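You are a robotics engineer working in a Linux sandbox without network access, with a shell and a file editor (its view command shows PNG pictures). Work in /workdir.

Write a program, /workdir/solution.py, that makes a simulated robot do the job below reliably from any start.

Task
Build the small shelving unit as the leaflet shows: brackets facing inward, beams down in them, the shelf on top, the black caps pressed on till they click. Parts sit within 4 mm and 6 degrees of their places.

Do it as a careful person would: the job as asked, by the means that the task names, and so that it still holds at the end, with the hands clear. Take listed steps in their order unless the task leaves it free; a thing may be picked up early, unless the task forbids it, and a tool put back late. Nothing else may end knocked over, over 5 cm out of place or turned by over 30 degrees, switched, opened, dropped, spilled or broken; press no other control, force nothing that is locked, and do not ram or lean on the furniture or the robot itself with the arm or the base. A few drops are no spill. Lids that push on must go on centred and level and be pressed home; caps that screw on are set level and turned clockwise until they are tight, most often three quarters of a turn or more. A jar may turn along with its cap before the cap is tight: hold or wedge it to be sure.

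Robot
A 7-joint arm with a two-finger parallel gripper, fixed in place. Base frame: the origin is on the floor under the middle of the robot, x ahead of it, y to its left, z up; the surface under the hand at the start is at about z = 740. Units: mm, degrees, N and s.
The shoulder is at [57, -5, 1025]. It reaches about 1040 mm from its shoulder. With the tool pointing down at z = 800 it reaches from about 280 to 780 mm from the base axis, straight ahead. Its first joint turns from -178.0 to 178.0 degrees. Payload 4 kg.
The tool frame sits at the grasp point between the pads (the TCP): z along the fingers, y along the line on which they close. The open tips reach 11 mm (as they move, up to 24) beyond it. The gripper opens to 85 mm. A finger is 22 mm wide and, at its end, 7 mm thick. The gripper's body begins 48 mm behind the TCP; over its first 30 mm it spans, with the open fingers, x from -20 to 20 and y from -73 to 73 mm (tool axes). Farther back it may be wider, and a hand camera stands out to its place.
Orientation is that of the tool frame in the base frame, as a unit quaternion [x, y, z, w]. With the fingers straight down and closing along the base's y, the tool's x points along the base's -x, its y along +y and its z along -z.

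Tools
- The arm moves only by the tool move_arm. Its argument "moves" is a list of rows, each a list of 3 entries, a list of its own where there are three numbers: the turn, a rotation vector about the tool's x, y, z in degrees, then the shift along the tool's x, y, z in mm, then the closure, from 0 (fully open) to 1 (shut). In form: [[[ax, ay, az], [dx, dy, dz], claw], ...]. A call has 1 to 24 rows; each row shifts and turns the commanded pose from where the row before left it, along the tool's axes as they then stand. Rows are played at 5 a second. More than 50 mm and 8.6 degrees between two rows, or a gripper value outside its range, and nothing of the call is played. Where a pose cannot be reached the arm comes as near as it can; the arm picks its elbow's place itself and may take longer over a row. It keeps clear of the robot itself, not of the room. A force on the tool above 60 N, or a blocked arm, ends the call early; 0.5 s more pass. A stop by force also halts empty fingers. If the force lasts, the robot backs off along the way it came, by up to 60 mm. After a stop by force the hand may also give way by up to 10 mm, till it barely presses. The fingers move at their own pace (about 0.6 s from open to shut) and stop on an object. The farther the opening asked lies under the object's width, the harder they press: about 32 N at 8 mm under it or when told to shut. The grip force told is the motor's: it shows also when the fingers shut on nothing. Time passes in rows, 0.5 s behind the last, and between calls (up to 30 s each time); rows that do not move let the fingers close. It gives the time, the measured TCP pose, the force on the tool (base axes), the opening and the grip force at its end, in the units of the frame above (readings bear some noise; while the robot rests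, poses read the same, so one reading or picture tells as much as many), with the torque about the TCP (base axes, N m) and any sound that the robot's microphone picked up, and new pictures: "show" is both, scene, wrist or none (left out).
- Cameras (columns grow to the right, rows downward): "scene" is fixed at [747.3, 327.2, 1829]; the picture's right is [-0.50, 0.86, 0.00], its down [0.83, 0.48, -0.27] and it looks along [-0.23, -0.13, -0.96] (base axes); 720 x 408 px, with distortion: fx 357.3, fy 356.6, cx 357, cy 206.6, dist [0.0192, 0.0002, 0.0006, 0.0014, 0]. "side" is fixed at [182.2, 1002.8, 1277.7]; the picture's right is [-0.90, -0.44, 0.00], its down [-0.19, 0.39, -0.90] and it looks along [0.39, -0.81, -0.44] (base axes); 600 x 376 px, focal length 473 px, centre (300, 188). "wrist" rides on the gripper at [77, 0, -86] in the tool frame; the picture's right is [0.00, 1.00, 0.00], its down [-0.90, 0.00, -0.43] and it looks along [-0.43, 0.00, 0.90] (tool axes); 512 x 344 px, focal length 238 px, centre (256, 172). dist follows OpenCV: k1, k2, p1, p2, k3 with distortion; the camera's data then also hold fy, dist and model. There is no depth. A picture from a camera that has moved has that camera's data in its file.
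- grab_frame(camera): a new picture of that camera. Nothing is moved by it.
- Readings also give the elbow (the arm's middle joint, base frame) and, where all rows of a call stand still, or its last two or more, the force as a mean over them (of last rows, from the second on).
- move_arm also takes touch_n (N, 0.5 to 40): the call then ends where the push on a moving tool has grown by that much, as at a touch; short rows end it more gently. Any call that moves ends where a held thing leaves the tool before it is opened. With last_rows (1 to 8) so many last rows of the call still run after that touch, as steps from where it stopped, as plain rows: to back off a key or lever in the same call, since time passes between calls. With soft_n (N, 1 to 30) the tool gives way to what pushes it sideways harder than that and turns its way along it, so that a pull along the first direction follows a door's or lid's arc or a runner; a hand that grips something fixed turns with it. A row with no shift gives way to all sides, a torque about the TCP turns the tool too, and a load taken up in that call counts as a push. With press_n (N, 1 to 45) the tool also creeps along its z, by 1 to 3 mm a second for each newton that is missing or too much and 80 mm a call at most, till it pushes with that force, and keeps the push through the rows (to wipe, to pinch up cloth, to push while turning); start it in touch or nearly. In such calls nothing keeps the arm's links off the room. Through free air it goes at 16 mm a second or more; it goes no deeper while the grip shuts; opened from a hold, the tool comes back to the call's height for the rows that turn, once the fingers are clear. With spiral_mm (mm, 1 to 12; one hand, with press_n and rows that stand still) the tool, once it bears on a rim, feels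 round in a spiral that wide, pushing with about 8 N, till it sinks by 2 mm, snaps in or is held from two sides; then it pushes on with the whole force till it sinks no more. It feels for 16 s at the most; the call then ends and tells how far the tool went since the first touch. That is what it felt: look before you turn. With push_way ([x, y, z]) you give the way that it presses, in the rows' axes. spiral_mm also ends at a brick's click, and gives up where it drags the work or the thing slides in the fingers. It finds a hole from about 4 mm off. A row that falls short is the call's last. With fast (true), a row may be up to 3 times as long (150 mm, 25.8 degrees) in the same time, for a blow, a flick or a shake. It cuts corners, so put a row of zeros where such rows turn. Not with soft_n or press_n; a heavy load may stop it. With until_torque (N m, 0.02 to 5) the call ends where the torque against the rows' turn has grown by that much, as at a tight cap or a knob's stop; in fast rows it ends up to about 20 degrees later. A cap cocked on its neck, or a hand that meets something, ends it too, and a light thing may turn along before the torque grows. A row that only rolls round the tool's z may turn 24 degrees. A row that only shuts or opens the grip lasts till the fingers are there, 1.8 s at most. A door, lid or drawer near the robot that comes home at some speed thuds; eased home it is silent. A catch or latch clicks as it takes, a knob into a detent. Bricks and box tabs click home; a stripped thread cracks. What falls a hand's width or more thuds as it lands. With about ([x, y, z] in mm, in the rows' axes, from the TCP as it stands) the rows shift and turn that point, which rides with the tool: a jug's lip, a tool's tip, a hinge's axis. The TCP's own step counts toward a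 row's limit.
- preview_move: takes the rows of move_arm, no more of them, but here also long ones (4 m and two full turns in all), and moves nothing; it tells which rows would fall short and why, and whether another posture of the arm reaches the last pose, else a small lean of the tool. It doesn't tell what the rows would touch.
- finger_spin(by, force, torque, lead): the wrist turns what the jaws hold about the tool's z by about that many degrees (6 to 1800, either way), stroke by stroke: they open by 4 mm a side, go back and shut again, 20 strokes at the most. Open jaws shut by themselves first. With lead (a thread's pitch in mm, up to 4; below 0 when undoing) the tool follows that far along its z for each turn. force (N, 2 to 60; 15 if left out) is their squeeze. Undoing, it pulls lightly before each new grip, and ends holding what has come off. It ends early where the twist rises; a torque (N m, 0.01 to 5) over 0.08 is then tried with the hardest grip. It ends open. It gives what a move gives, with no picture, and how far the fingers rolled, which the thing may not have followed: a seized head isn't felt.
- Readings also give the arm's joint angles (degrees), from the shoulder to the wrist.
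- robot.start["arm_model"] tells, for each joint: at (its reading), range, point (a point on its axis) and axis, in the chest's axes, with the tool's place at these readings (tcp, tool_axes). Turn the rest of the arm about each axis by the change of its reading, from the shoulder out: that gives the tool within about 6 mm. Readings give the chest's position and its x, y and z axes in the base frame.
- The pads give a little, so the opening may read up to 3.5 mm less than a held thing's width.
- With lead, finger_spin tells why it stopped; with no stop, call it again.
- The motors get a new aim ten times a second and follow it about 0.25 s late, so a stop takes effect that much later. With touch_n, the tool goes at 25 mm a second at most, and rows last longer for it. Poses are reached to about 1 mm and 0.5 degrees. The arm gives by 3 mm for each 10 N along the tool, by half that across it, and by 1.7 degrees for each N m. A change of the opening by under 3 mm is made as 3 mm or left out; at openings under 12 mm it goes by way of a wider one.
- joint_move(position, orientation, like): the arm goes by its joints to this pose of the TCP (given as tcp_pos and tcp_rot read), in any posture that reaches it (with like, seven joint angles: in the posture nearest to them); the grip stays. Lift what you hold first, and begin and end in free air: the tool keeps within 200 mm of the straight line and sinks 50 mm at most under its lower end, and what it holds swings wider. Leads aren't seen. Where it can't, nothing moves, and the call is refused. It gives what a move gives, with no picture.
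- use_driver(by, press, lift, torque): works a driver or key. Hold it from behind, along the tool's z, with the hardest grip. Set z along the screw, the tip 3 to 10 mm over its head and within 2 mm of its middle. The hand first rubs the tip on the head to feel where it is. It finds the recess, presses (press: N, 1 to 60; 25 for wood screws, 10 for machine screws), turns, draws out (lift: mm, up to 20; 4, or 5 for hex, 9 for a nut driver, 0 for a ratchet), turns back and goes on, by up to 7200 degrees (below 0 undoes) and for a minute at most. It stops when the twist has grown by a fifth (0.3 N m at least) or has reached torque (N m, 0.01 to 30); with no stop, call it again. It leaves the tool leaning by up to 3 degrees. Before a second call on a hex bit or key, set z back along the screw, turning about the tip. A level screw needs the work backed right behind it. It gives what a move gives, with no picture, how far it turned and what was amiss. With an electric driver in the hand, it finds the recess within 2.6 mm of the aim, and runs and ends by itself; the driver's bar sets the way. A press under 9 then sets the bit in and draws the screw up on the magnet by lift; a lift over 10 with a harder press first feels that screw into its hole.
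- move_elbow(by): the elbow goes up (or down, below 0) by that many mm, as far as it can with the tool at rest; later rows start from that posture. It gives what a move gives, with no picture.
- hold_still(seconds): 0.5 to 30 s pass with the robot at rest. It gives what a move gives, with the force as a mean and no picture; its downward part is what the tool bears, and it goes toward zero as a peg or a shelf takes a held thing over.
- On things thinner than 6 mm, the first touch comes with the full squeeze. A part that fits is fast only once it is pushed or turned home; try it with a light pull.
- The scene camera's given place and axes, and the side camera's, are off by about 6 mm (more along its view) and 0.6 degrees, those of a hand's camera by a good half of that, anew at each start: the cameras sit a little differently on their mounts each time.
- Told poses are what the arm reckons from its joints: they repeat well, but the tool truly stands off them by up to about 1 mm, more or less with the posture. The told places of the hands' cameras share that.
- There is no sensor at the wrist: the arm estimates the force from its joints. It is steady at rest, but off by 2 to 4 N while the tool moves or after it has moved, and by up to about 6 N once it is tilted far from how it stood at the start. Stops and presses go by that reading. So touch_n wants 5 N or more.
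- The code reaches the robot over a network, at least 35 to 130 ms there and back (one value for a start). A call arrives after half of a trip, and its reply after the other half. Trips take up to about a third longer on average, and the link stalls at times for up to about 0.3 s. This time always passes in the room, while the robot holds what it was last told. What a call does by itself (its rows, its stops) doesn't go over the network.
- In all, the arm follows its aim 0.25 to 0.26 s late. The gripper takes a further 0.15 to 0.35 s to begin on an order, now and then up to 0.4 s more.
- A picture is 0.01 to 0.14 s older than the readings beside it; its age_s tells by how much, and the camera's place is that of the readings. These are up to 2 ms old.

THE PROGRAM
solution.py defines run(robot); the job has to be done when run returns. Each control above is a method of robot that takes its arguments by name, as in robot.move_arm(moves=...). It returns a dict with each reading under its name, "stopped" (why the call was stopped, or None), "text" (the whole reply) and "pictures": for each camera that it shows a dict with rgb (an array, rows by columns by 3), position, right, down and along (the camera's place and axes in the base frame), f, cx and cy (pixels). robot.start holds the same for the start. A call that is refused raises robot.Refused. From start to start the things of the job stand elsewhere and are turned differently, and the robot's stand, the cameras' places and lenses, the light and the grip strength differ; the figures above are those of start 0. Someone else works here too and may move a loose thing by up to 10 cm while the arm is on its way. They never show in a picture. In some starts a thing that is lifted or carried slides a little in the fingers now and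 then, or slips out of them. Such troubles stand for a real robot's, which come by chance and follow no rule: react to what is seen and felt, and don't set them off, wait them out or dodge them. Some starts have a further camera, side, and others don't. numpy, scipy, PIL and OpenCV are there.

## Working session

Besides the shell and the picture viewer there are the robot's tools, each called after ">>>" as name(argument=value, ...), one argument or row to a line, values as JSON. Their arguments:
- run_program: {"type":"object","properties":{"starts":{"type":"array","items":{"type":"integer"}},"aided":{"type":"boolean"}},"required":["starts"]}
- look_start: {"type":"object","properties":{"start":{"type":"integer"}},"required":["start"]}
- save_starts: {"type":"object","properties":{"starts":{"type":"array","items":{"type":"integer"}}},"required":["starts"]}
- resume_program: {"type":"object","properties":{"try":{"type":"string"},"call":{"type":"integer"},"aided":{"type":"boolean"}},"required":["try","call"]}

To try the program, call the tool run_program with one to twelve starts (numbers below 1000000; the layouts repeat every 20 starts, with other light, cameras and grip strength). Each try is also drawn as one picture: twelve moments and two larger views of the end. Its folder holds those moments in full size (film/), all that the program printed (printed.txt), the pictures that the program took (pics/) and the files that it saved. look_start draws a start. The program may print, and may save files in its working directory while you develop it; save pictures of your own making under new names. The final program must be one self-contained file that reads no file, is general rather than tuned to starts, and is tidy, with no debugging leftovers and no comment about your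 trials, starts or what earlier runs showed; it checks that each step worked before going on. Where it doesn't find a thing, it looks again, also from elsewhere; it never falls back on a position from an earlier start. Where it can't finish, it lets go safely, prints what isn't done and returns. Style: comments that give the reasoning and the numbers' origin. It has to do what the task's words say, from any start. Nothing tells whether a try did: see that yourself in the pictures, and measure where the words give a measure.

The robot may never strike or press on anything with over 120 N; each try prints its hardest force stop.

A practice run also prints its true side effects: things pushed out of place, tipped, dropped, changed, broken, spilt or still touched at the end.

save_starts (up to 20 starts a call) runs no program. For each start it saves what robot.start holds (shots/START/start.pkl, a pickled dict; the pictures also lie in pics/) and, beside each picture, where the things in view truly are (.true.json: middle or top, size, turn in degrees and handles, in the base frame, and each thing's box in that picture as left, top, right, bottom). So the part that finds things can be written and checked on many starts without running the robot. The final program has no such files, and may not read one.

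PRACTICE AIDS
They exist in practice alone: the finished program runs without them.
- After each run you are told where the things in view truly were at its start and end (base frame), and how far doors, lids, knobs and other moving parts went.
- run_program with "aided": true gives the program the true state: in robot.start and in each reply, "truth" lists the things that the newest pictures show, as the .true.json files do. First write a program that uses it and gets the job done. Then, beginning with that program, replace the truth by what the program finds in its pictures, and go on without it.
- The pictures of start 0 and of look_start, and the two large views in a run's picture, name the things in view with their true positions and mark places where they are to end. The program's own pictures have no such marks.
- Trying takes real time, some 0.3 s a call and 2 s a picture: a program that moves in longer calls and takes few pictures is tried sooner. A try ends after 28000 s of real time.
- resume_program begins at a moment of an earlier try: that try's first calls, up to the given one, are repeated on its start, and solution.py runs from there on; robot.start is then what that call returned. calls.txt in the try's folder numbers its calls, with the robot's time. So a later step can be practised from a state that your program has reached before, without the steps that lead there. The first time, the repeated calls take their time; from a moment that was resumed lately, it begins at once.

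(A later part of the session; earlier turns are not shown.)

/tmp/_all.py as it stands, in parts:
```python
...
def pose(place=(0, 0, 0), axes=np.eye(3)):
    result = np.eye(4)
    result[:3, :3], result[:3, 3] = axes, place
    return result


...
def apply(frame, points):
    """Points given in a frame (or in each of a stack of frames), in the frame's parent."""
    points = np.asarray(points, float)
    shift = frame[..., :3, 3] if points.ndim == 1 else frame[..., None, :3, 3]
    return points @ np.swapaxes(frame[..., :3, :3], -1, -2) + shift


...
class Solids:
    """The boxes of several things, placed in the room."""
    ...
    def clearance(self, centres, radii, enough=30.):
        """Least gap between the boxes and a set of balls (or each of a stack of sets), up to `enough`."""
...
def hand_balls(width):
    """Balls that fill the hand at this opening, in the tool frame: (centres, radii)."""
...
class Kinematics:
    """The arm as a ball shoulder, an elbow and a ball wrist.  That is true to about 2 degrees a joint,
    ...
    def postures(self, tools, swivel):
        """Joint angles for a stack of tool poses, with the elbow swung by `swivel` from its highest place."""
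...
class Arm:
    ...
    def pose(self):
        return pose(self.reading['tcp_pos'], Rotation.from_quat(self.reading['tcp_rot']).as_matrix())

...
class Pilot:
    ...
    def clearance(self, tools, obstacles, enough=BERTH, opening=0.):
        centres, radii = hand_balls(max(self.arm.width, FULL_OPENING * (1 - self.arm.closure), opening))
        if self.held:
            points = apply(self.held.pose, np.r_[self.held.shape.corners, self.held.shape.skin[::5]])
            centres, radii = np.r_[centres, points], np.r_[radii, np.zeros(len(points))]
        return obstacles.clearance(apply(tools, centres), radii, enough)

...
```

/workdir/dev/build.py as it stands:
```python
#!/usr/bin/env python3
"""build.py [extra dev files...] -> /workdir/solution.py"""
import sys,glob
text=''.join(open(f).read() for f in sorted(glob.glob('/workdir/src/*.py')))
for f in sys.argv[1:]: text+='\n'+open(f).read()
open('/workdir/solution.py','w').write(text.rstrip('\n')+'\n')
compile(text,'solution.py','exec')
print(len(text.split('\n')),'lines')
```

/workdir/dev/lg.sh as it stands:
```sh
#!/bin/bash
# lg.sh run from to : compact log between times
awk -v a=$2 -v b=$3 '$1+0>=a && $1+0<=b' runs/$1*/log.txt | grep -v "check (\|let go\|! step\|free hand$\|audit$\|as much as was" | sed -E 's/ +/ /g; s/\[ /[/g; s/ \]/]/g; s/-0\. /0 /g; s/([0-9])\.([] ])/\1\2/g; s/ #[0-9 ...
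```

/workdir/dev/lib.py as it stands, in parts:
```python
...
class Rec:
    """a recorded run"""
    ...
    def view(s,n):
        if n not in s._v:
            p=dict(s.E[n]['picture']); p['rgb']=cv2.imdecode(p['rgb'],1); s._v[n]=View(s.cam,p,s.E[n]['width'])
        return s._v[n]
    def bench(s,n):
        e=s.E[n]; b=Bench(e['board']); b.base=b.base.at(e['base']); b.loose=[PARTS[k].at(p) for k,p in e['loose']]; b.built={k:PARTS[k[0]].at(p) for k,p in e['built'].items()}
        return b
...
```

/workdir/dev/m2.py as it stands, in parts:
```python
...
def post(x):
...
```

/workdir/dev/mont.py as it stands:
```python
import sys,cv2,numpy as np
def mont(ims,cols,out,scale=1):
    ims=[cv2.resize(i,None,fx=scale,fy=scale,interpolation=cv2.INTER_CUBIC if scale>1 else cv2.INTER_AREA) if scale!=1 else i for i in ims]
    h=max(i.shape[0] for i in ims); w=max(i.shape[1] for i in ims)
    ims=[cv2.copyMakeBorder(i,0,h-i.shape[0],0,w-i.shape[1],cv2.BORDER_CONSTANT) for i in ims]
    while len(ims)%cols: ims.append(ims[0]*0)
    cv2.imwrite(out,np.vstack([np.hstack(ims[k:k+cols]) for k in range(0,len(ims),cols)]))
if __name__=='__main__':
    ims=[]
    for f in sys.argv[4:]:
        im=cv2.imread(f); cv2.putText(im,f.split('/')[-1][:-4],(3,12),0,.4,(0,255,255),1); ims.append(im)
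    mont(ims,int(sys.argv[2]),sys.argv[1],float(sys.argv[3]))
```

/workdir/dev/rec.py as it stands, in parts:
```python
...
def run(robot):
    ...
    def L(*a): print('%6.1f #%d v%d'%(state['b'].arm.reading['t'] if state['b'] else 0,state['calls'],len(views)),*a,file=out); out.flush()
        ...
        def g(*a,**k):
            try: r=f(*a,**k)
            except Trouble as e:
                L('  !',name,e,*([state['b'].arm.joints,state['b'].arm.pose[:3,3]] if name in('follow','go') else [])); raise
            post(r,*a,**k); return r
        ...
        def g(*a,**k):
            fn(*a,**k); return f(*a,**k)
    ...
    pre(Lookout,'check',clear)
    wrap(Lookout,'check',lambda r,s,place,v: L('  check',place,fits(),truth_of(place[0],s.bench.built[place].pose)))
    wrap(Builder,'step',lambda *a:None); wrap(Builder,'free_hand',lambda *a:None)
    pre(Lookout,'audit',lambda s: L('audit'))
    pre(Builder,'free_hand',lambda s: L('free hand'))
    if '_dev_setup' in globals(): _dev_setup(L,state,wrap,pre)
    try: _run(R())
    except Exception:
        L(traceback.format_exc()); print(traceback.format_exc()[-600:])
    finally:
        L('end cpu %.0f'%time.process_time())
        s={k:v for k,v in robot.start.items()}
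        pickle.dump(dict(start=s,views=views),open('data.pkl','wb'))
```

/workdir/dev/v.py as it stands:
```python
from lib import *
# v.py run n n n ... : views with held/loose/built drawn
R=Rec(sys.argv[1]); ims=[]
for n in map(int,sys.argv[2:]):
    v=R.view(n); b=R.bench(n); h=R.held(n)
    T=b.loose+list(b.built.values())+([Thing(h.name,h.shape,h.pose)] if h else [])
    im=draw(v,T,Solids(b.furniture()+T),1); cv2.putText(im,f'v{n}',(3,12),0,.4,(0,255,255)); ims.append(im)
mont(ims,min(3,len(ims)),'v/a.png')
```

>>> run_program(
  starts=[23,29,30,32],
  aided=true,
)

```text
start 23: the program ran to its end; ended at 115 s after 60 calls; force stops 0; side effects: br cap3 is still touched; picture: runs/016_start23/film.png
truly, at the start (base frame, mm): shelving post middle [614.0, -136.0, 829.0], turned -90.0 degrees; shelving post middle [614.0, -192.0, 829.0], turned -90.0 degrees; shelving post middle [614.0, -248.0, 829.0], turned -90.0 degrees; shelving post middle [614.0, -304.0, 829.0], turned -90.0 degrees; long beam middle [538.0, -215.0, 760.0], turned -90.0 degrees; long beam middle [491.0, -215.0, 760.0], turned -90.0 degrees; short beam middle [406.0, -228.0, 760.0], turned -169.0 degrees; short beam middle [358.0, -9.0, 746.0], turned 91.0 degrees; steel shelf middle [563.0, 330.0, 776.0], turned -90.0 degrees; post cap middle [574.0, 489.0, 748.0], turned -51.0 degrees; post cap middle [460.0, 412.0, 757.0], turned 71.0 degrees; post cap middle [404.0, 223.0, 757.0], turned 95.0 degrees; post cap middle [641.0, 169.0, 757.0], turned 70.0 degrees; shelving base middle [513.0, 60.0, 766.0], turned -90.0 degrees; shelving kit board middle [513.0, 60.0, 751.0], turned -90.0 degrees
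truly, at the end (base frame, mm): shelving post middle [614.0, -136.0, 829.0], turned -90.0 degrees; shelving post middle [614.0, -192.0, 829.0], turned -90.0 degrees; shelving post middle [614.0, -248.0, 829.0], turned -90.0 degrees; shelving post middle [614.0, -304.0, 829.0], turned -90.0 degrees; long beam middle [538.0, -215.0, 760.0], turned -90.0 degrees; long beam middle [491.0, -215.0, 760.0], turned -90.0 degrees; short beam middle [406.0, -228.0, 760.0], turned -169.0 degrees; short beam middle [358.0, -9.0, 746.0], turned 91.0 degrees; steel shelf middle [563.0, 330.0, 776.0], turned -90.0 degrees; post cap middle [574.0, 489.0, 748.0], turned -51.0 degrees; post cap middle [460.0, 412.0, 757.0], turned 71.0 degrees; post cap middle [404.0, 223.0, 757.0], turned 95.0 degrees; post cap middle [641.0, 169.0, 758.0], turned 70.0 degrees; shelving kit board middle [513.0, 60.0, 751.0], turned -90.0 degrees; shelving base middle [513.0, 60.0, 766.0], turned -90.0 degrees; shelving leaflet middle [828.0, 273.0, 873.0], turned -73.0 degrees
truly, parts that move: gift box right side turns from 90 (shut) to 0 (open) degrees: 0 at the start, 0 to 0 on the way, 0 at the end
^^^^^^^^^^^^^^^^^^^^^^^^^^^^^
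  File "solution.py", line 1908, in g
    post(r,*a,**k); return r
    ~~~~^^^^^^^^^^
  File "solution.py", line 1968, in shp
    L('  held %.2f%s moved'%(max(last['fits'][:3]),('/%.2f'%max(last['fits']))*(max(last['fits'])>max(last['fits'][:3])+.05)+'*'*(n>9)),np.r_[D[:3,3],spin_vector(D[:3,:3])],'w %.1f F'%s.pilot.arm.width,s.pilot.arm.force,truth_of(h.name,v.tool@h.pose))
                                                   ~~~~~~~~~~~~~~~~~~~~~~~~~~~^^~~~~~~~~~~~~~~~~~~~~~~~~~~~~~~~~~~~~~~~~~~~~
TypeError: can't multiply sequence by non-int of type 'numpy.bool'

start 29: the program ran to its end; ended at 128 s after 62 calls; force stops 0; side effects: br post0 is still touched; picture: runs/016_start29/film.png
truly, at the start (base frame, mm): shelving post middle [564.0, -85.0, 829.0], turned -90.0 degrees; shelving post middle [564.0, -141.0, 829.0], turned -90.0 degrees; shelving post middle [564.0, -197.0, 829.0], turned -90.0 degrees; shelving post middle [564.0, -253.0, 829.0], turned -90.0 degrees; long beam middle [488.0, -165.0, 760.0], turned -90.0 degrees; long beam middle [309.0, -85.0, 746.0], turned 91.0 degrees; short beam middle [588.0, 3.0, 760.0], turned -105.0 degrees; short beam middle [326.0, -252.0, 760.0], turned 127.0 degrees; steel shelf middle [513.0, 380.0, 776.0], turned -90.0 degrees; post cap middle [476.0, 545.0, 748.0], turned 4.0 degrees; post cap middle [346.0, 356.0, 757.0], turned 135.0 degrees; post cap middle [387.0, 300.0, 757.0], turned 13.0 degrees; post cap middle [578.0, 239.0, 757.0], turned -96.0 degrees; shelving base middle [463.0, 110.0, 766.0], turned -90.0 degrees; shelving kit board middle [463.0, 110.0, 751.0], turned -90.0 degrees
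truly, at the end (base frame, mm): shelving post middle [564.0, -85.0, 829.0], turned -90.0 degrees; shelving post middle [564.0, -141.0, 829.0], turned -90.0 degrees; shelving post middle [564.0, -197.0, 829.0], turned -90.0 degrees; shelving post middle [564.0, -253.0, 829.0], turned -90.0 degrees; long beam middle [488.0, -165.0, 760.0], turned -90.0 degrees; long beam middle [309.0, -85.0, 746.0], turned 91.0 degrees; short beam middle [588.0, 3.0, 760.0], turned -105.0 degrees; short beam middle [326.0, -252.0, 760.0], turned 127.0 degrees; steel shelf middle [513.0, 380.0, 776.0], turned -90.0 degrees; post cap middle [476.0, 545.0, 748.0], turned 4.0 degrees; post cap middle [346.0, 356.0, 757.0], turned 135.0 degrees; post cap middle [387.0, 300.0, 757.0], turned 13.0 degrees; post cap middle [578.0, 239.0, 757.0], turned -96.0 degrees; shelving base middle [463.0, 110.0, 766.0], turned -90.0 degrees; shelving kit board middle [463.0, 110.0, 751.0], turned -90.0 degrees
^^^^^^^^^^^^^^^^^^^^^^^^^^^^^
  File "solution.py", line 1908, in g
    post(r,*a,**k); return r
    ~~~~^^^^^^^^^^
  File "solution.py", line 1968, in shp
    L('  held %.2f%s moved'%(max(last['fits'][:3]),('/%.2f'%max(last['fits']))*(max(last['fits'])>max(last['fits'][:3])+.05)+'*'*(n>9)),np.r_[D[:3,3],spin_vector(D[:3,:3])],'w %.1f F'%s.pilot.arm.width,s.pilot.arm.force,truth_of(h.name,v.tool@h.pose))
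                                                   ~~~~~~~~~~~~~~~~~~~~~~~~~~~^^~~~~~~~~~~~~~~~~~~~~~~~~~~~~~~~~~~~~~~~~~~~~
TypeError: can't multiply sequence by non-int of type 'numpy.bool'

start 30: the program ran to its end; ended at 139 s after 67 calls; force stops 0; side effects: br post0 is still touched; picture: runs/016_start30/film.png
truly, at the start (base frame, mm): shelving post middle [664.0, -135.0, 829.0], turned -90.0 degrees; shelving post middle [664.0, -191.0, 829.0], turned -90.0 degrees; shelving post middle [664.0, -247.0, 829.0], turned -90.0 degrees; shelving post middle [664.0, -303.0, 829.0], turned -90.0 degrees; long beam middle [627.0, -269.0, 760.0], turned -91.0 degrees; long beam middle [714.0, -328.0, 746.0], turned -90.0 degrees; short beam middle [428.0, -129.0, 760.0], turned -170.0 degrees; short beam middle [417.0, -77.0, 759.0], turned 178.0 degrees; steel shelf middle [613.0, 330.0, 776.0], turned -90.0 degrees; post cap middle [571.0, 472.0, 753.0], turned -162.0 degrees; post cap middle [452.0, 397.0, 757.0], turned -72.0 degrees; post cap middle [387.0, 160.0, 748.0], turned 97.0 degrees; post cap middle [495.0, 255.0, 757.0], turned -43.0 degrees; shelving base middle [563.0, 60.0, 766.0], turned -90.0 degrees; shelving kit board middle [563.0, 60.0, 751.0], turned -90.0 degrees
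truly, at the end (base frame, mm): shelving post middle [664.0, -136.0, 829.0], turned -90.0 degrees; shelving post middle [664.0, -191.0, 829.0], turned -90.0 degrees; shelving post middle [664.0, -247.0, 829.0], turned -90.0 degrees; shelving post middle [664.0, -303.0, 829.0], turned -90.0 degrees; long beam middle [627.0, -269.0, 760.0], turned -91.0 degrees; long beam middle [714.0, -328.0, 746.0], turned -90.0 degrees; short beam middle [428.0, -129.0, 760.0], turned -170.0 degrees; short beam middle [417.0, -77.0, 759.0], turned 178.0 degrees; steel shelf middle [613.0, 330.0, 776.0], turned -90.0 degrees; post cap middle [571.0, 472.0, 753.0], turned -162.0 degrees; post cap middle [452.0, 397.0, 757.0], turned -72.0 degrees; post cap middle [387.0, 160.0, 748.0], turned 97.0 degrees; post cap middle [495.0, 255.0, 757.0], turned -43.0 degrees; shelving base middle [563.0, 60.0, 766.0], turned -90.0 degrees; shelving kit board middle [563.0, 60.0, 751.0], turned -90.0 degrees
^^^^^^^^^^^^^^^^^^^^^^^^^^^^^
  File "solution.py", line 1908, in g
    post(r,*a,**k); return r
    ~~~~^^^^^^^^^^
  File "solution.py", line 1968, in shp
    L('  held %.2f%s moved'%(max(last['fits'][:3]),('/%.2f'%max(last['fits']))*(max(last['fits'])>max(last['fits'][:3])+.05)+'*'*(n>9)),np.r_[D[:3,3],spin_vector(D[:3,:3])],'w %.1f F'%s.pilot.arm.width,s.pilot.arm.force,truth_of(h.name,v.tool@h.pose))
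                                                   ~~~~~~~~~~~~~~~~~~~~~~~~~~~^^~~~~~~~~~~~~~~~~~~~~~~~~~~~~~~~~~~~~~~~~~~~~
TypeError: can't multiply sequence by non-int of type 'numpy.bool'

start 32: the program ran to its end; ended at 141 s after 65 calls; force stops 0; side effects: br post0 is still touched; picture: runs/016_start32/film.png
truly, at the start (base frame, mm): shelving post middle [714.0, -135.0, 829.0], turned -90.0 degrees; shelving post middle [714.0, -191.0, 829.0], turned -90.0 degrees; shelving post middle [714.0, -247.0, 829.0], turned -90.0 degrees; shelving post middle [714.0, -303.0, 829.0], turned -90.0 degrees; long beam middle [638.0, -215.0, 760.0], turned -90.0 degrees; long beam middle [591.0, -215.0, 760.0], turned -90.0 degrees; short beam middle [545.0, -215.0, 760.0], turned -90.0 degrees; short beam middle [461.0, -241.0, 758.0], turned -122.0 degrees; steel shelf middle [591.0, 313.0, 773.0], turned 0.0 degrees; post cap middle [606.0, 475.0, 753.0], turned 64.0 degrees; post cap middle [508.0, 419.0, 757.0], turned -49.0 degrees; post cap middle [491.0, 43.0, 757.0], turned -113.0 degrees; post cap middle [500.0, 159.0, 757.0], turned 124.0 degrees
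truly, at the end (base frame, mm): shelving post middle [714.0, -136.0, 829.0], turned -90.0 degrees; shelving post middle [714.0, -191.0, 829.0], turned -90.0 degrees; shelving post middle [714.0, -247.0, 829.0], turned -90.0 degrees; shelving post middle [714.0, -303.0, 829.0], turned -90.0 degrees; long beam middle [638.0, -215.0, 760.0], turned -90.0 degrees; long beam middle [591.0, -215.0, 760.0], turned -90.0 degrees; short beam middle [545.0, -215.0, 760.0], turned -90.0 degrees; short beam middle [461.0, -241.0, 758.0], turned -122.0 degrees; steel shelf middle [591.0, 313.0, 773.0], turned 0.0 degrees; post cap middle [606.0, 475.0, 753.0], turned 64.0 degrees; post cap middle [508.0, 419.0, 757.0], turned -49.0 degrees; post cap middle [491.0, 43.0, 757.0], turned -113.0 degrees; post cap middle [500.0, 159.0, 757.0], turned 124.0 degrees; shelving base middle [613.0, 60.0, 766.0], turned -90.0 degrees; shelving kit board middle [613.0, 60.0, 751.0], turned -90.0 degrees
^^^^^^^^^^^^^^^^^^^^^^^^^^^^^
  File "solution.py", line 1908, in g
    post(r,*a,**k); return r
    ~~~~^^^^^^^^^^
  File "solution.py", line 1968, in shp
    L('  held %.2f%s moved'%(max(last['fits'][:3]),('/%.2f'%max(last['fits']))*(max(last['fits'])>max(last['fits'][:3])+.05)+'*'*(n>9)),np.r_[D[:3,3],spin_vector(D[:3,:3])],'w %.1f F'%s.pilot.arm.width,s.pilot.arm.force,truth_of(h.name,v.tool@h.pose))
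                                                   ~~~~~~~~~~~~~~~~~~~~~~~~~~~^^~~~~~~~~~~~~~~~~~~~~~~~~~~~~~~~~~~~~~~~~~~~~
TypeError: can't multiply sequence by non-int of type 'numpy.bool'
```

```bash
cd /workdir; python3 - <<'EOF'
s=open('dev/rec.py').read()
s=s.replace("*(max(last['fits'])>max(last['fits'][:3])+.05)","*bool(max(last['fits'])>max(last['fits'][:3])+.05)")
s=s.replace("            post(r,*a,**k); return r","            try: post(r,*a,**k)\n            except Exception as e: L('logerr',name,repr(e))\n            return r")
s=s.replace("print(traceback.format_exc()[-600:])","print(traceback.format_exc()[-300:])")
open('dev/rec.py','w').write(s)
EOF
python3 dev/build.py dev/rec.py; rm -rf runs/016_*
```

```text
1996 lines
```

>>> run_program(
  starts=[23,32],
  aided=true,
)

```text
start 23: the program ran to its end; ended at 1290 s after 730 calls; force stops 0; side effects: none; picture: runs/017_start23/film.png
truly, at the start (base frame, mm): shelving post middle [614.0, -136.0, 829.0], turned -90.0 degrees; shelving post middle [614.0, -192.0, 829.0], turned -90.0 degrees; shelving post middle [614.0, -248.0, 829.0], turned -90.0 degrees; shelving post middle [614.0, -304.0, 829.0], turned -90.0 degrees; long beam middle [538.0, -215.0, 760.0], turned -90.0 degrees; long beam middle [491.0, -215.0, 760.0], turned -90.0 degrees; short beam middle [406.0, -228.0, 760.0], turned -169.0 degrees; short beam middle [358.0, -9.0, 746.0], turned 91.0 degrees; steel shelf middle [563.0, 330.0, 776.0], turned -90.0 degrees; post cap middle [574.0, 489.0, 748.0], turned -51.0 degrees; post cap middle [460.0, 412.0, 757.0], turned 71.0 degrees; post cap middle [404.0, 223.0, 757.0], turned 95.0 degrees; post cap middle [641.0, 169.0, 757.0], turned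 70.0 degrees; shelving base middle [513.0, 60.0, 766.0], turned -90.0 degrees; shelving kit board middle [513.0, 60.0, 751.0], turned -90.0 degrees
truly, at the end (base frame, mm): shelving post middle [569.0, 164.0, 837.0], turned 180.0 degrees; shelving post middle [457.0, 164.0, 837.0], turned -90.0 degrees; shelving post middle [570.0, -45.0, 837.0], turned 90.0 degrees; shelving post middle [457.0, -44.0, 837.0], turned 0.0 degrees; long beam middle [452.0, 60.0, 872.0], turned -90.0 degrees; long beam middle [575.0, 60.0, 872.0], turned -90.0 degrees; short beam middle [513.0, 170.0, 872.0], turned -180.0 degrees; short beam middle [514.0, -50.0, 872.0], turned -1.0 degrees; steel shelf middle [513.0, 60.0, 896.0], turned 90.0 degrees; post cap middle [575.0, -50.0, 917.0], turned 90.0 degrees; post cap middle [451.0, 170.0, 917.0], turned -90.0 degrees; post cap middle [575.0, 170.0, 917.0], turned -90.0 degrees; post cap middle [452.0, -49.0, 917.0], turned 180.0 degrees; shelving base middle [513.0, 60.0, 766.0], turned -90.0 degrees; shelving kit board middle [513.0, 60.0, 751.0], turned -90.0 degrees
truly, parts that move: gift box right side turns from 90 (shut) to 0 (open) degrees: 0 at the start, 0 to 0 on the way, 0 at the end; gift box lid turns from 90 (shut) to 0 (open) degrees: 0 at the start, 0 to 0 on the way, 0 at the end; gift box lid flap turns from 90 (shut) to 0 (open) degrees: 0 at the start, 0 to 0 on the way, 0 at the end; gift box right lid wing turns from 90 (shut) to 0 (open) degrees: 0 at the start, 0 to 0 on the way, 0 at the end; gift box right back ear turns from 90 (shut) to 0 (open) degrees: 0 at the start, 0 to 0 on the way, 0 at the end; gift box right front ear turns from 90 (shut) to 0 (open) degrees: -0 at the start, -0 to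 -0 on the way, -0 at the end
Trying anew: the short beam is not where it was.
The unit is built.

start 32: the program ran to its end; ended at 1195 s after 661 calls; force stops 0; side effects: none; picture: runs/017_start32/film.png
truly, at the start (base frame, mm): shelving post middle [714.0, -135.0, 829.0], turned -90.0 degrees; shelving post middle [714.0, -191.0, 829.0], turned -90.0 degrees; shelving post middle [714.0, -247.0, 829.0], turned -90.0 degrees; shelving post middle [714.0, -303.0, 829.0], turned -90.0 degrees; long beam middle [638.0, -215.0, 760.0], turned -90.0 degrees; long beam middle [591.0, -215.0, 760.0], turned -90.0 degrees; short beam middle [545.0, -215.0, 760.0], turned -90.0 degrees; short beam middle [461.0, -241.0, 758.0], turned -122.0 degrees; steel shelf middle [591.0, 313.0, 773.0], turned 0.0 degrees; post cap middle [606.0, 475.0, 753.0], turned 64.0 degrees; post cap middle [508.0, 419.0, 757.0], turned -49.0 degrees; post cap middle [491.0, 43.0, 757.0], turned -113.0 degrees; post cap middle [500.0, 159.0, 757.0], turned 124.0 degrees
truly, at the end (base frame, mm): shelving post middle [669.0, 165.0, 837.0], turned 180.0 degrees; shelving post middle [557.0, 164.0, 837.0], turned -90.0 degrees; shelving post middle [670.0, -44.0, 837.0], turned 90.0 degrees; shelving post middle [556.0, -45.0, 837.0], turned 0.0 degrees; long beam middle [675.0, 60.0, 872.0], turned 90.0 degrees; long beam middle [551.0, 60.0, 872.0], turned -90.0 degrees; short beam middle [613.0, 170.0, 872.0], turned 0.0 degrees; short beam middle [612.0, -50.0, 872.0], turned -180.0 degrees; steel shelf middle [613.0, 60.0, 896.0], turned -90.0 degrees; post cap middle [675.0, -49.0, 917.0], turned 0.0 degrees; post cap middle [551.0, 170.0,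 917.0], turned -90.0 degrees; post cap middle [550.0, -50.0, 917.0], turned -180.0 degrees; post cap middle [675.0, 170.0, 917.0], turned 90.0 degrees; shelving base middle [613.0, 60.0, 766.0], turned -90.0 degrees; shelving kit board middle [613.0, 60.0, 751.0], turned -90.0 degrees
Trying anew: the arm fell short.
Trying anew: the fingers did not get hold of the cap.
Trying anew: the fingers did not get hold of the cap.
The unit is built.
```

View /workdir/runs/017_start32/film.png

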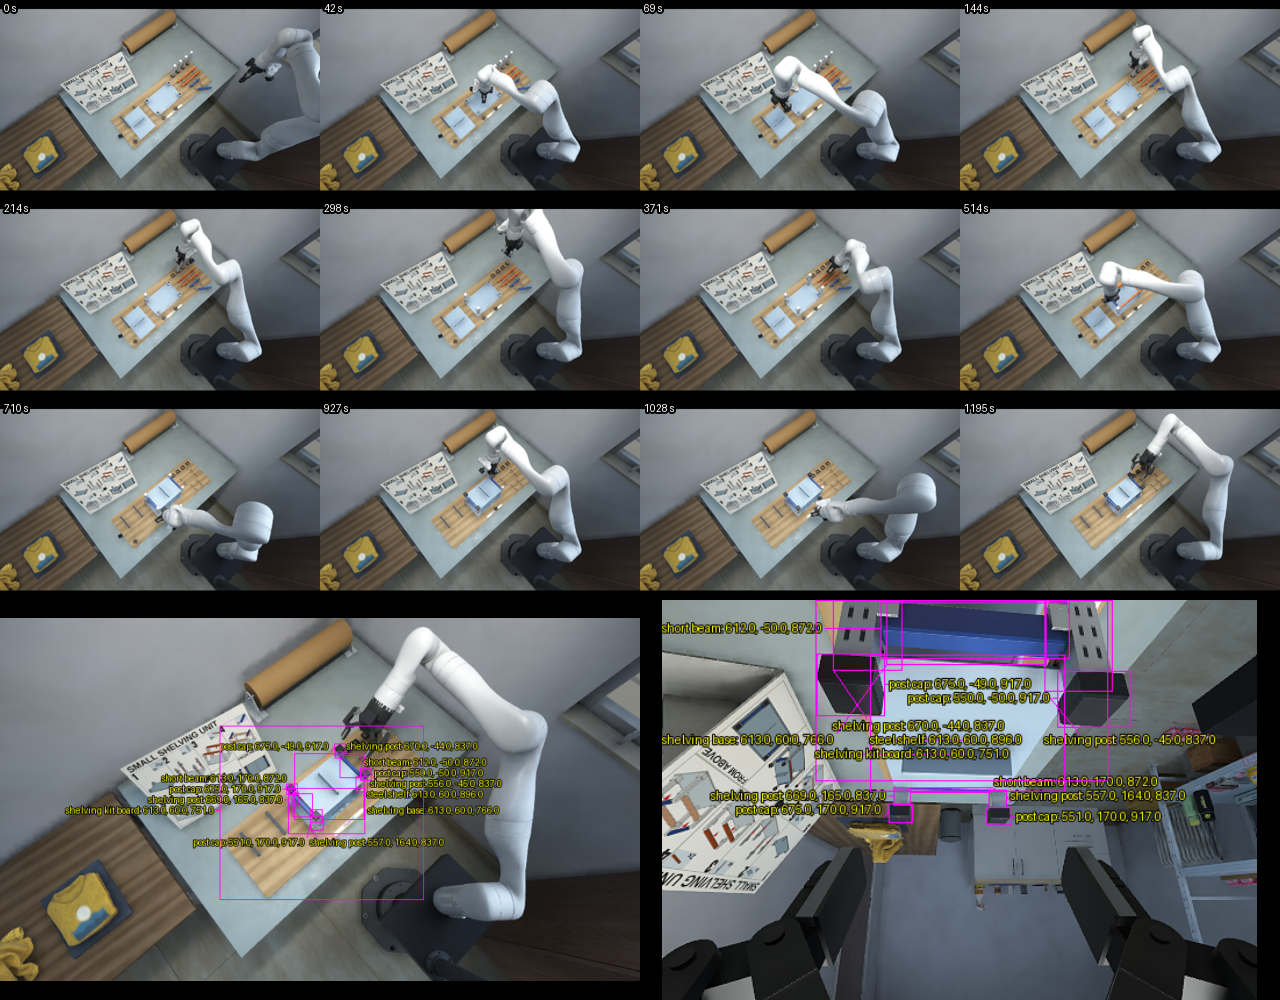

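```bash
cd /workdir; cat > dev/tr.sh <<'EOF'
#!/bin/bash
# tr.sh run [before] [after]: context of each trouble
for d in runs/$1*; do echo "## $d $(tail -1 $d/log.txt)"; grep -v "check (\|let go\|free hand$\|audit$\|as much as was\|hollow side" $d/log.txt | grep -B${2:-4} -A${3:-0} "! step\|REFUSED\|logerr\|! free_hand\|Traceback" | sed -E 's/ +/ /g; s/\[ /[/g; s/ \]/]/g; s/-0\. /0 /g; s/([0-9])\.([] ])/\1\2/g; s/ #[0-9]+ / /; s/ F \[[^]]*\]//' | cut -c1-${4:-175}; done
EOF
chmod +x dev/tr.sh; dev/tr.sh 017 6
```

```text
## runs/017_start23 1290.1 #730 v169 end cpu 91
 565.0 v77 confirm [0.8 0 0.2 0 -0.5 -0] last view [68 119] | err [0.8 -21.5 0.6] tilt 90 yaw 91.0
 570.8 v78 held 0.29 moved [0 1.4 0 0 0 -0] w 22.0 | err [-0.8 -23.1 0.9] tilt 90 yaw 91.0
 574.0 v79 held 0.32/0.54* moved [0 0.1 0 0 0 0] w 22.0 | err [-1.7 -23.1 0.4] tilt 90 yaw 91.0
 593.6 v80 held 0.06/0.51* moved [4.1 -0.1 7.1 0 -25.5 0] w 22.0 | err [1.8 -5.2 -21.4] tilt 90 yaw -11.0
 596.6 v81 held 0.52 moved [0 -0.5 0 0 0 -0] w 22.0 | err [0.6 4.2 -21.8] tilt 91 yaw -89.0
 609.6 v83 ! inspect the short beam is not where it was
 609.6 v83 ! step the short beam is not where it was
## runs/017_start32 1195.0 #660 v156 end cpu 75
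 251.1 v32 == post 
 272.3 v34 inspect post 0.66 [94.4 -301.9 80] x[0 -1 0] z[0 0 1] | err [-0.9 0 0.7] tilt 0 yaw -90.0
 272.3 v34 plan ('post', 2) lean 15>15 c1.9 open+22/22 grip [-3.6 0 75.4] 
 281.9 v35 confirm [-0.2 -0.2 0 0 0 0.1] last view [83 99] | err [-1.1 0.2 0.7] tilt 0 yaw -90.0
 287.9 v36 held 0.73 moved [0.2 -0.4 0.1 -0.1 0.2 0] w 17.9 | err [-0.4 -0.5 0.7] tilt 1 yaw -90.0
 291.3 v37 held 0.79 moved [0.1 0.1 0 0 0 0] w 17.9 | err [-1 -0.4 0.7] tilt 1 yaw -90.0
 293.9 v37 REFUSED joint_move it found no way there; nothing moved {'position': [635.86, -139.86, 1125.82], 'like': [-14.93, 44.18, -16.69, 26.64, 17.78, 109.41, 11.55], 'orie
--
 639.5 v91 held 0.74/0.82 moved [0.1 0.1 0 0.1 0 0] w 6.0 | err [-1.7 -0.1 4.9] tilt 0 yaw -90.0
 639.5 v91 height 4.0
 644.3 v92 == cap 
 647.0 v92 ! follow the arm fell short [-19.5 26.1 -32.4 130.2 56.1 17.9 -55.8] [447.1 36.6 837.8]
 647.0 v92 ! go the arm fell short [-19.5 26.1 -32.4 130.2 56.1 17.9 -55.8] [447.1 36.6 837.8]
 647.0 v92 ! inspect the arm fell short
 647.0 v92 ! step the arm fell short
--
 935.1 v129 robot: snap w 24.7
 936.7 v129 pressed 1 z 934.8
 941.3 v130 == cap 
 952.6 v132 inspect cap 0.86 [-122.2 -16.3 8] x[0.92 -0.39 0] z[0 0 1] | err [-1.2 0.1 0.7] tilt 0 yaw -113.0
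 952.6 v132 plan ('cap', 3) lean 0>0 c2.3 open+22/22 grip [0 0 18] 
 973.0 v133 confirm [0 0 0 0 0 -0] last view [59 75] | err [-1.2 0.2 0.7] tilt 0 yaw -113.0
 979.0 v133 ! step the fingers did not get hold of the cap
1023.2 v137 == cap 
1032.2 v139 inspect cap 0.89 [-122.1 -16.6 8] x[-0.92 0.39 -0] z[0 0 1] | err [-1.2 -0.1 0.7] tilt 0 yaw -113.0
1032.2 v139 plan ('cap', 3) lean 0>0 c3.3 open+22/22 grip [0 0 18] 
1054.4 v140 confirm [0.1 -0.1 0 0 0 -0.1] last view [59 75] | err [-1.2 0 0.7] tilt 0 yaw -113.0
1060.5 v140 ! step the fingers did not get hold of the cap
```

```bash
cd /workdir; dev/lg.sh 017_start23 510 566; echo; dev/lg.sh 017_start32 600 640; grep -A8 " 973.0 " runs/017_start32/log.txt | cut -c1-150 | head -5;  grep -A14 "1054.4 " runs/017_start32/log.txt | cut -c1-150| grep "robot\|plan"; dev/lg.sh 017_start32 1100 1135; python3 dev/v.py 017_start23 74 75 76; cp v/a.png v/b.png;  python3 dev/v.py 017_start32 132 139 146; python3 dev/mont.py v/c.png 1 1 v/b.png v/a.png
```

```text
 512.7 v69 held 0.96 moved [0 -0.1 0 0 0 -0.1] w 11.9 | err [0.4 -1.1 0.5] tilt 0 yaw -90.0
 512.7 v69 seat [0.7 0.85] [0 -0.1 0 -0.3] part [0 -0.2 75.9]
 521.2 v70 held 0.90 moved [0 -0.1 1.7 0 0 -0] w 11.9 | err [-0.4 -1.4 -1.3] tilt 0 yaw -90.0
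 521.2 v70 height -1.5
 525.9 v71 == short beam 
 533.8 v73 inspect short beam 0.73 [-155.2 -68.2 -3] x[-0.02 1 -0] z[1 0.02 -0] | err [0 -0.4 0.6] tilt 90 yaw 91.0
 533.8 v73 plan None lean 15>15 c28.3 open+22/-22 grip [-7.2 26.9 0] [-177.2 -68.7 -3] x[-0.02 1 -0] z[1 0.02 -0]
 533.8 v73 push [-22 -0.5 -0]
 539.9 v74 confirm [-0.2 0 0.1 0 0 -0] last view [96 124] | err [0.1 -0.6 0.6] tilt 90 yaw 91.0
 554.2 v76 inspect short beam 0.58 [-183.4 -13.1 -3] x[-0.02 1 -0] z[1 0.02 -0] | err [0.7 -22.4 0.6] tilt 90 yaw 91.0
 554.2 v76 plan None lean 59>29 c7.1 open+22/22 grip [14.7 16.6 0] [-115 -450 43.5] x[0 0 1] z[-1 0 0]
 565.0 v77 confirm [0.8 0 0.2 0 -0.5 -0] last view [68 119] | err [0.8 -21.5 0.6] tilt 90 yaw 91.0

 608.8 v86 inspect shelf 0.79 [-21.1 252.3 10.9] x[0 1 -0.08] z[0 0.08 1] | err [-1.3 -0.8 0.6] tilt 5 yaw 0.0
 608.8 v86 plan ('shelf', 0) lean 4>0 c1.1 open+22/22 grip [0 0 32] 
 615.0 v87 confirm [0.1 0 0.1 0 0.1 -0.1] last view [160 190] | err [-1.3 -0.7 0.7] tilt 5 yaw 0.0
 621.1 v88 held 0.76 moved [0.5 -0.6 -0.3 0.1 0.2 -0.1] w 6.0 | err [-0.9 -1.3 1] tilt 5 yaw 0.0
 624.5 v89 held 0.71 moved [0 0.1 0 0 0 -0.1] w 6.0 | err [-0.8 -1.1 1.7] tilt 5 yaw 0.0
 629.8 v90 held 0.83 moved [0 -0.1 0 -0.1 0 -0] w 6.0 | err [-1.7 -0.4 0.6] tilt 0 yaw -90.0
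 629.8 v90 seat [0.73 0 0.67 0] [-0.1 -0.1 0 -0.1] part [-0.5 -1.3 58.9]
 639.5 v91 held 0.74/0.82 moved [0.1 0.1 0 0.1 0 0] w 6.0 | err [-1.7 -0.1 4.9] tilt 0 yaw -90.0
 639.5 v91 height 4.0
 973.0 #549 v133   confirm [-0.  0.  0.  0. -0. -0.] last view [59. 75.] | err [-1.2  0.2  0.7] tilt 0 yaw -113.0
 973.9 #551 v133     robot: stopped in row 6: the force on the tool changed by as much as was aske None F [-2.9, 0.8, 1.5] w 47.3
 975.8 #551 v133   let go
 979.0 #554 v133   ! step the fingers did not get hold of the cap
 979.0 #554 v133 free hand
1055.4 #587 v140     robot: stopped in row 6: the force on the tool changed by as much as was aske None F [-2.3, -0.9, 0.8] w 47.3
1104.1 v144 == cap 
1113.0 v146 hollow side 1 (up 1.0): 0.036
1113.0 v146 hollow side 1 (up 1.0): 0.005
1113.0 v146 inspect cap 0.91 [-122 -16.4 8] x[-0.39 -0.92 0] z[0 0 1] | err [-1 0 0.7] tilt 0 yaw -113.0
1113.0 v146 plan ('cap', 3) lean 14>14 c4.0 open+22/22 grip [0 -10.9 21.4] 
1132.8 v147 confirm [0.1 0 0 0 0 0.2] last view [69 75] | err [-1.1 -0.1 0.7] tilt 0 yaw -113.0
```

View /workdir/v/c.png

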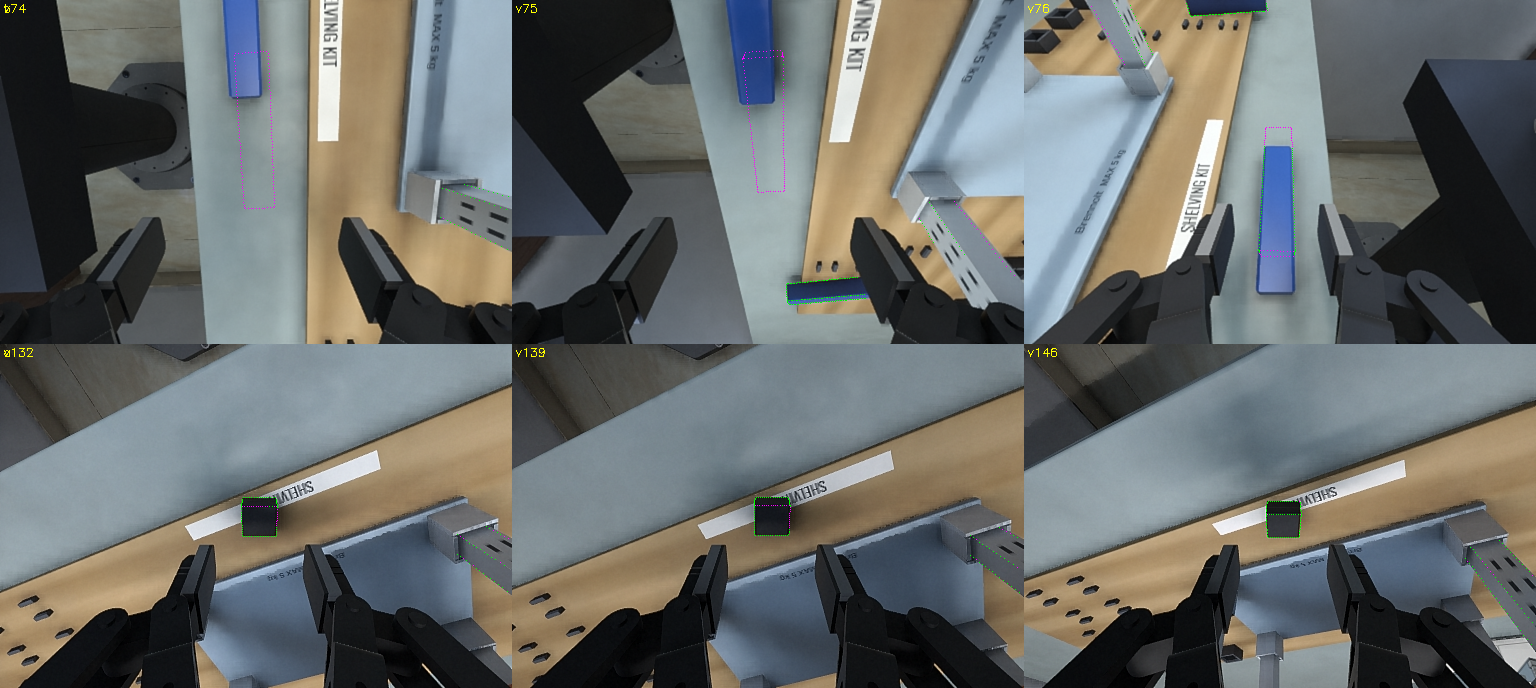

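```bash
cd /workdir; for r in 017_start23 017_start32; do grep -B1 "as much as was" runs/$r/log.txt | grep -v "^--" | sed -E 's/ +/ /g; s/the force on the tool changed by as much as was aske None//; s/robot: stopped in//' | awk '{ if ($0 ~ /row [0-9]+:/) print prev " || " $0; else prev=$4 }' | sed -E 's/#[0-9]+ v[0-9]+//' | cut -c1-70 | paste - - ; done; cat > dev/z5.py <<'EOF'
from lib import *
R=Rec('017_start32'); v=R.view(132); b=R.bench(132); K=Kinematics(R.start)
for back in (0,15,30,45):
    T=v.tool@pose((55-back)*Z); c,r=hand_balls(47); 
    S=Solids(list(b.built.values())); g=np.array([S.clearance(apply(T,c[k:k+1]),r[k]) for k in range(len(c))]); k=g.argmin(); print(back,g.min(),c[k],r[k],K.postures(T[None],0))
print(R.start['arm_model']['range'])
EOF
python3 dev/z5.py
```

```text
seat ||  190.7   row 15: the force on the tool changed by as much as w	seat ||  288.2   row 15: the force on the tool changed by as much as w
seat ||  381.2   row 15: the force on the tool changed by as much as w	seat ||  435.1   row 15: the force on the tool changed by as much as w
seat ||  473.5   row 7:  F [-1.2, -0.9, 1.4] w 11.9	seat ||  518.2   row 7:  F [0.0, 0.1, 1.7] w 11.9
confirm ||  540.8   row 14: the force on the tool changed by as much a	seat ||  769.0   row 8:  F [-1.1, -0.6, 1.4] w 11.9
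held ||  904.8   row 8:  F [-1.2, 0.7, 1.5] w 11.9	seat ||  952.0   row 7:  F [0.0, 0.0, 1.4] w 11.9
seat || 1021.0   row 12: the force on the tool changed by as much as w	seat || 1096.5   row 10: the force on the tool changed by as much as w
seat || 1148.8   row 10: the force on the tool changed by as much as w	seat || 1195.9   row 10: the force on the tool changed by as much as w
seat || 1242.6   row 11: the force on the tool changed by as much as w	
seat ||  168.5   row 16: the force on the tool changed by as much as w	seat ||  241.5   row 15: the force on the tool changed by as much as w
seat ||  306.2   row 16: the force on the tool changed by as much as w	seat ||  359.1   row 15: the force on the tool changed by as much as w
seat ||  420.8   row 7:  F [-1.1, -0.6, 0.9] w 12.0	seat ||  465.8   row 8:  F [0.3, 0.5, 0.4] w 12.0
seat ||  522.7   row 8:  F [-1.7, -2.0, 1.7] w 12.0	seat ||  568.7   row 7:  F [0.4, 1.5, 0.3] w 12.0
seat ||  635.4   row 12: the force on the tool changed by as much as w	seat ||  766.6   row 10: the force on the tool changed by as much as w
seat ||  821.7   row 11: the force on the tool changed by as much as w	seat ||  927.8   row 11: the force on the tool changed by as much as w
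confirm ||  973.9   row 6:  F [-2.9, 0.8, 1.5] w 47.3	confirm || 1055.4   row 6:  F [-2.3, -0.9, 0.8] w 47.3
seat || 1147.0   row 11: the force on the tool changed by as much as w	
0 11.177265958067466 [   0.    0. -100.] 40.0 [[  5.67  39.01   0.   108.91  -0.23  32.08 151.63]]
15 11.266669363102721 [   0.    0. -100.] 40.0 [[  5.67  37.21  -0.   108.45  -0.21  34.35 151.62]]
30 11.692488417183704 [  0.  47. -74.] 21.0 [[  5.67  35.46   0.   107.88  -0.2   36.67 151.61]]
45 12.716566911326993 [  0.  47. -74.] 21.0 [[  5.66  33.77   0.   107.21  -0.19  39.03 151.6 ]]
[[-175.0, 175.0], [-126.0, 126.0], [-175.0, 175.0], [2.0, 145.0], [-175.0, 175.0], [-117.0, 117.0], [-175.0, 175.0]]
```

```bash
cd /workdir; cp solution.py /tmp/sol_keep.py; cat > solution.py <<'EOF'
import numpy as np, cv2
def run(robot):
    r=robot.start; c=1-47/85
    print(r['tcp_pos'], r['wrist_force'])
    for k in range(9):
        r=robot.move_arm(moves=[[[0,0,0],[0,0,2],c]]+[[[0,0,0],[0,0,0],c]]*3)
        print(r['tcp_pos'], r['wrist_force'], r['moment'])
        if np.linalg.norm(r['wrist_force'])>16: break
    for cam in ('scene','side'):
        try: cv2.imwrite(cam+'_probe.png',robot.grab_frame(camera=cam)['pictures'][cam]['rgb'][...,::-1])
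        except Exception as e: print(cam,'none')
EOF
```

```text
(no output)
```

>>> resume_program(
  try="017_start32",
  call=551,
)

```text
start 32: the program ran to its end; ended at 989 s after 8 calls; force stops 0; side effects: br cap3 on the floor; br shelf is still touched; picture: runs/018_start32/film.png
truly, at the start (base frame, mm): shelving post middle [714.0, -135.0, 829.0], turned -90.0 degrees; shelving post middle [714.0, -191.0, 829.0], turned -90.0 degrees; shelving post middle [714.0, -247.0, 829.0], turned -90.0 degrees; shelving post middle [714.0, -303.0, 829.0], turned -90.0 degrees; long beam middle [638.0, -215.0, 760.0], turned -90.0 degrees; long beam middle [591.0, -215.0, 760.0], turned -90.0 degrees; short beam middle [545.0, -215.0, 760.0], turned -90.0 degrees; short beam middle [461.0, -241.0, 758.0], turned -122.0 degrees; steel shelf middle [591.0, 313.0, 773.0], turned 0.0 degrees; post cap middle [606.0, 475.0, 753.0], turned 64.0 degrees; post cap middle [508.0, 419.0, 757.0], turned -49.0 degrees; post cap middle [491.0, 43.0, 757.0], turned -113.0 degrees; post cap middle [500.0, 159.0, 757.0], turned 124.0 degrees
truly, at the end (base frame, mm): shelving post middle [670.0, 165.0, 837.0], turned 180.0 degrees; shelving post middle [557.0, 164.0, 837.0], turned -90.0 degrees; shelving post middle [670.0, -44.0, 837.0], turned 90.0 degrees; long beam middle [552.0, 60.0, 872.0], turned -90.0 degrees; short beam middle [613.0, 170.0, 872.0], turned 0.0 degrees; short beam middle [613.0, -49.0, 872.0], turned 180.0 degrees; steel shelf middle [615.0, 61.0, 896.0], turned -90.0 degrees; post cap middle [675.0, -49.0, 917.0], turned 0.0 degrees; post cap middle [552.0, 170.0, 917.0], turned -90.0 degrees; post cap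 middle [491.0, 43.0, 757.0], turned -113.0 degrees; shelving base middle [613.0, 60.0, 766.0], turned -90.0 degrees; shelving kit board middle [613.0, 60.0, 751.0], turned -90.0 degrees
[491.1, 43.5, 801.3] [-2.2, -0.1, 3.0]
[490.6, 43.5, 801.3] [-2.6, -0.6, 4.2] [-0.27, -0.64, -0.17]
[491.7, 43.5, 800.5] [-3.2, -0.4, 7.5] [-0.26, -0.99, -0.04]
[492.0, 43.6, 800.1] [-3.4, -0.5, 9.8] [-0.29, -1.16, -0.11]
[492.9, 43.5, 799.3] [-3.5, -0.4, 12.8] [-0.3, -1.3, -0.08]
[493.4, 43.5, 798.9] [-4.3, -0.5, 14.2] [-0.31, -1.52, -0.01]
[494.3, 43.8, 798.4] [-4.5, -0.4, 17.7] [-0.39, -1.58, -0.19]
```

```bash
cd /workdir; cp /tmp/sol_keep.py solution.py; ls runs/018_start32 runs/018_start32/film; python3 - <<'EOF'
import cv2,glob,sys
sys.path.insert(0,'dev')
from mont import mont
ims=[]
f=sorted(glob.glob('runs/018_start32/film/*'))[-1]; im=cv2.imread(f); print(f,im.shape)
for f in glob.glob('runs/018_start32/*probe.png'):
    im=cv2.imread(f); print(f,im.shape); ims.append(cv2.resize(im,None,fx=2,fy=2,interpolation=cv2.INTER_CUBIC))
mont(ims,1,'v/a.png')
EOF
```

```text
runs/018_start32:
calls.txt
film
film.png
pics
printed.txt
scene_probe.png
side_probe.png
solution.py

runs/018_start32/film:
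00_0s.png
01_29s.png
02_69s.png
03_129s.png
04_187s.png
05_239s.png
06_331s.png
07_414s.png
08_584s.png
09_727s.png
10_949s.png
11_989s.png
runs/018_start32/film/11_989s.png (400, 640, 3)
runs/018_start32/scene_probe.png (408, 720, 3)
runs/018_start32/side_probe.png (376, 600, 3)
```

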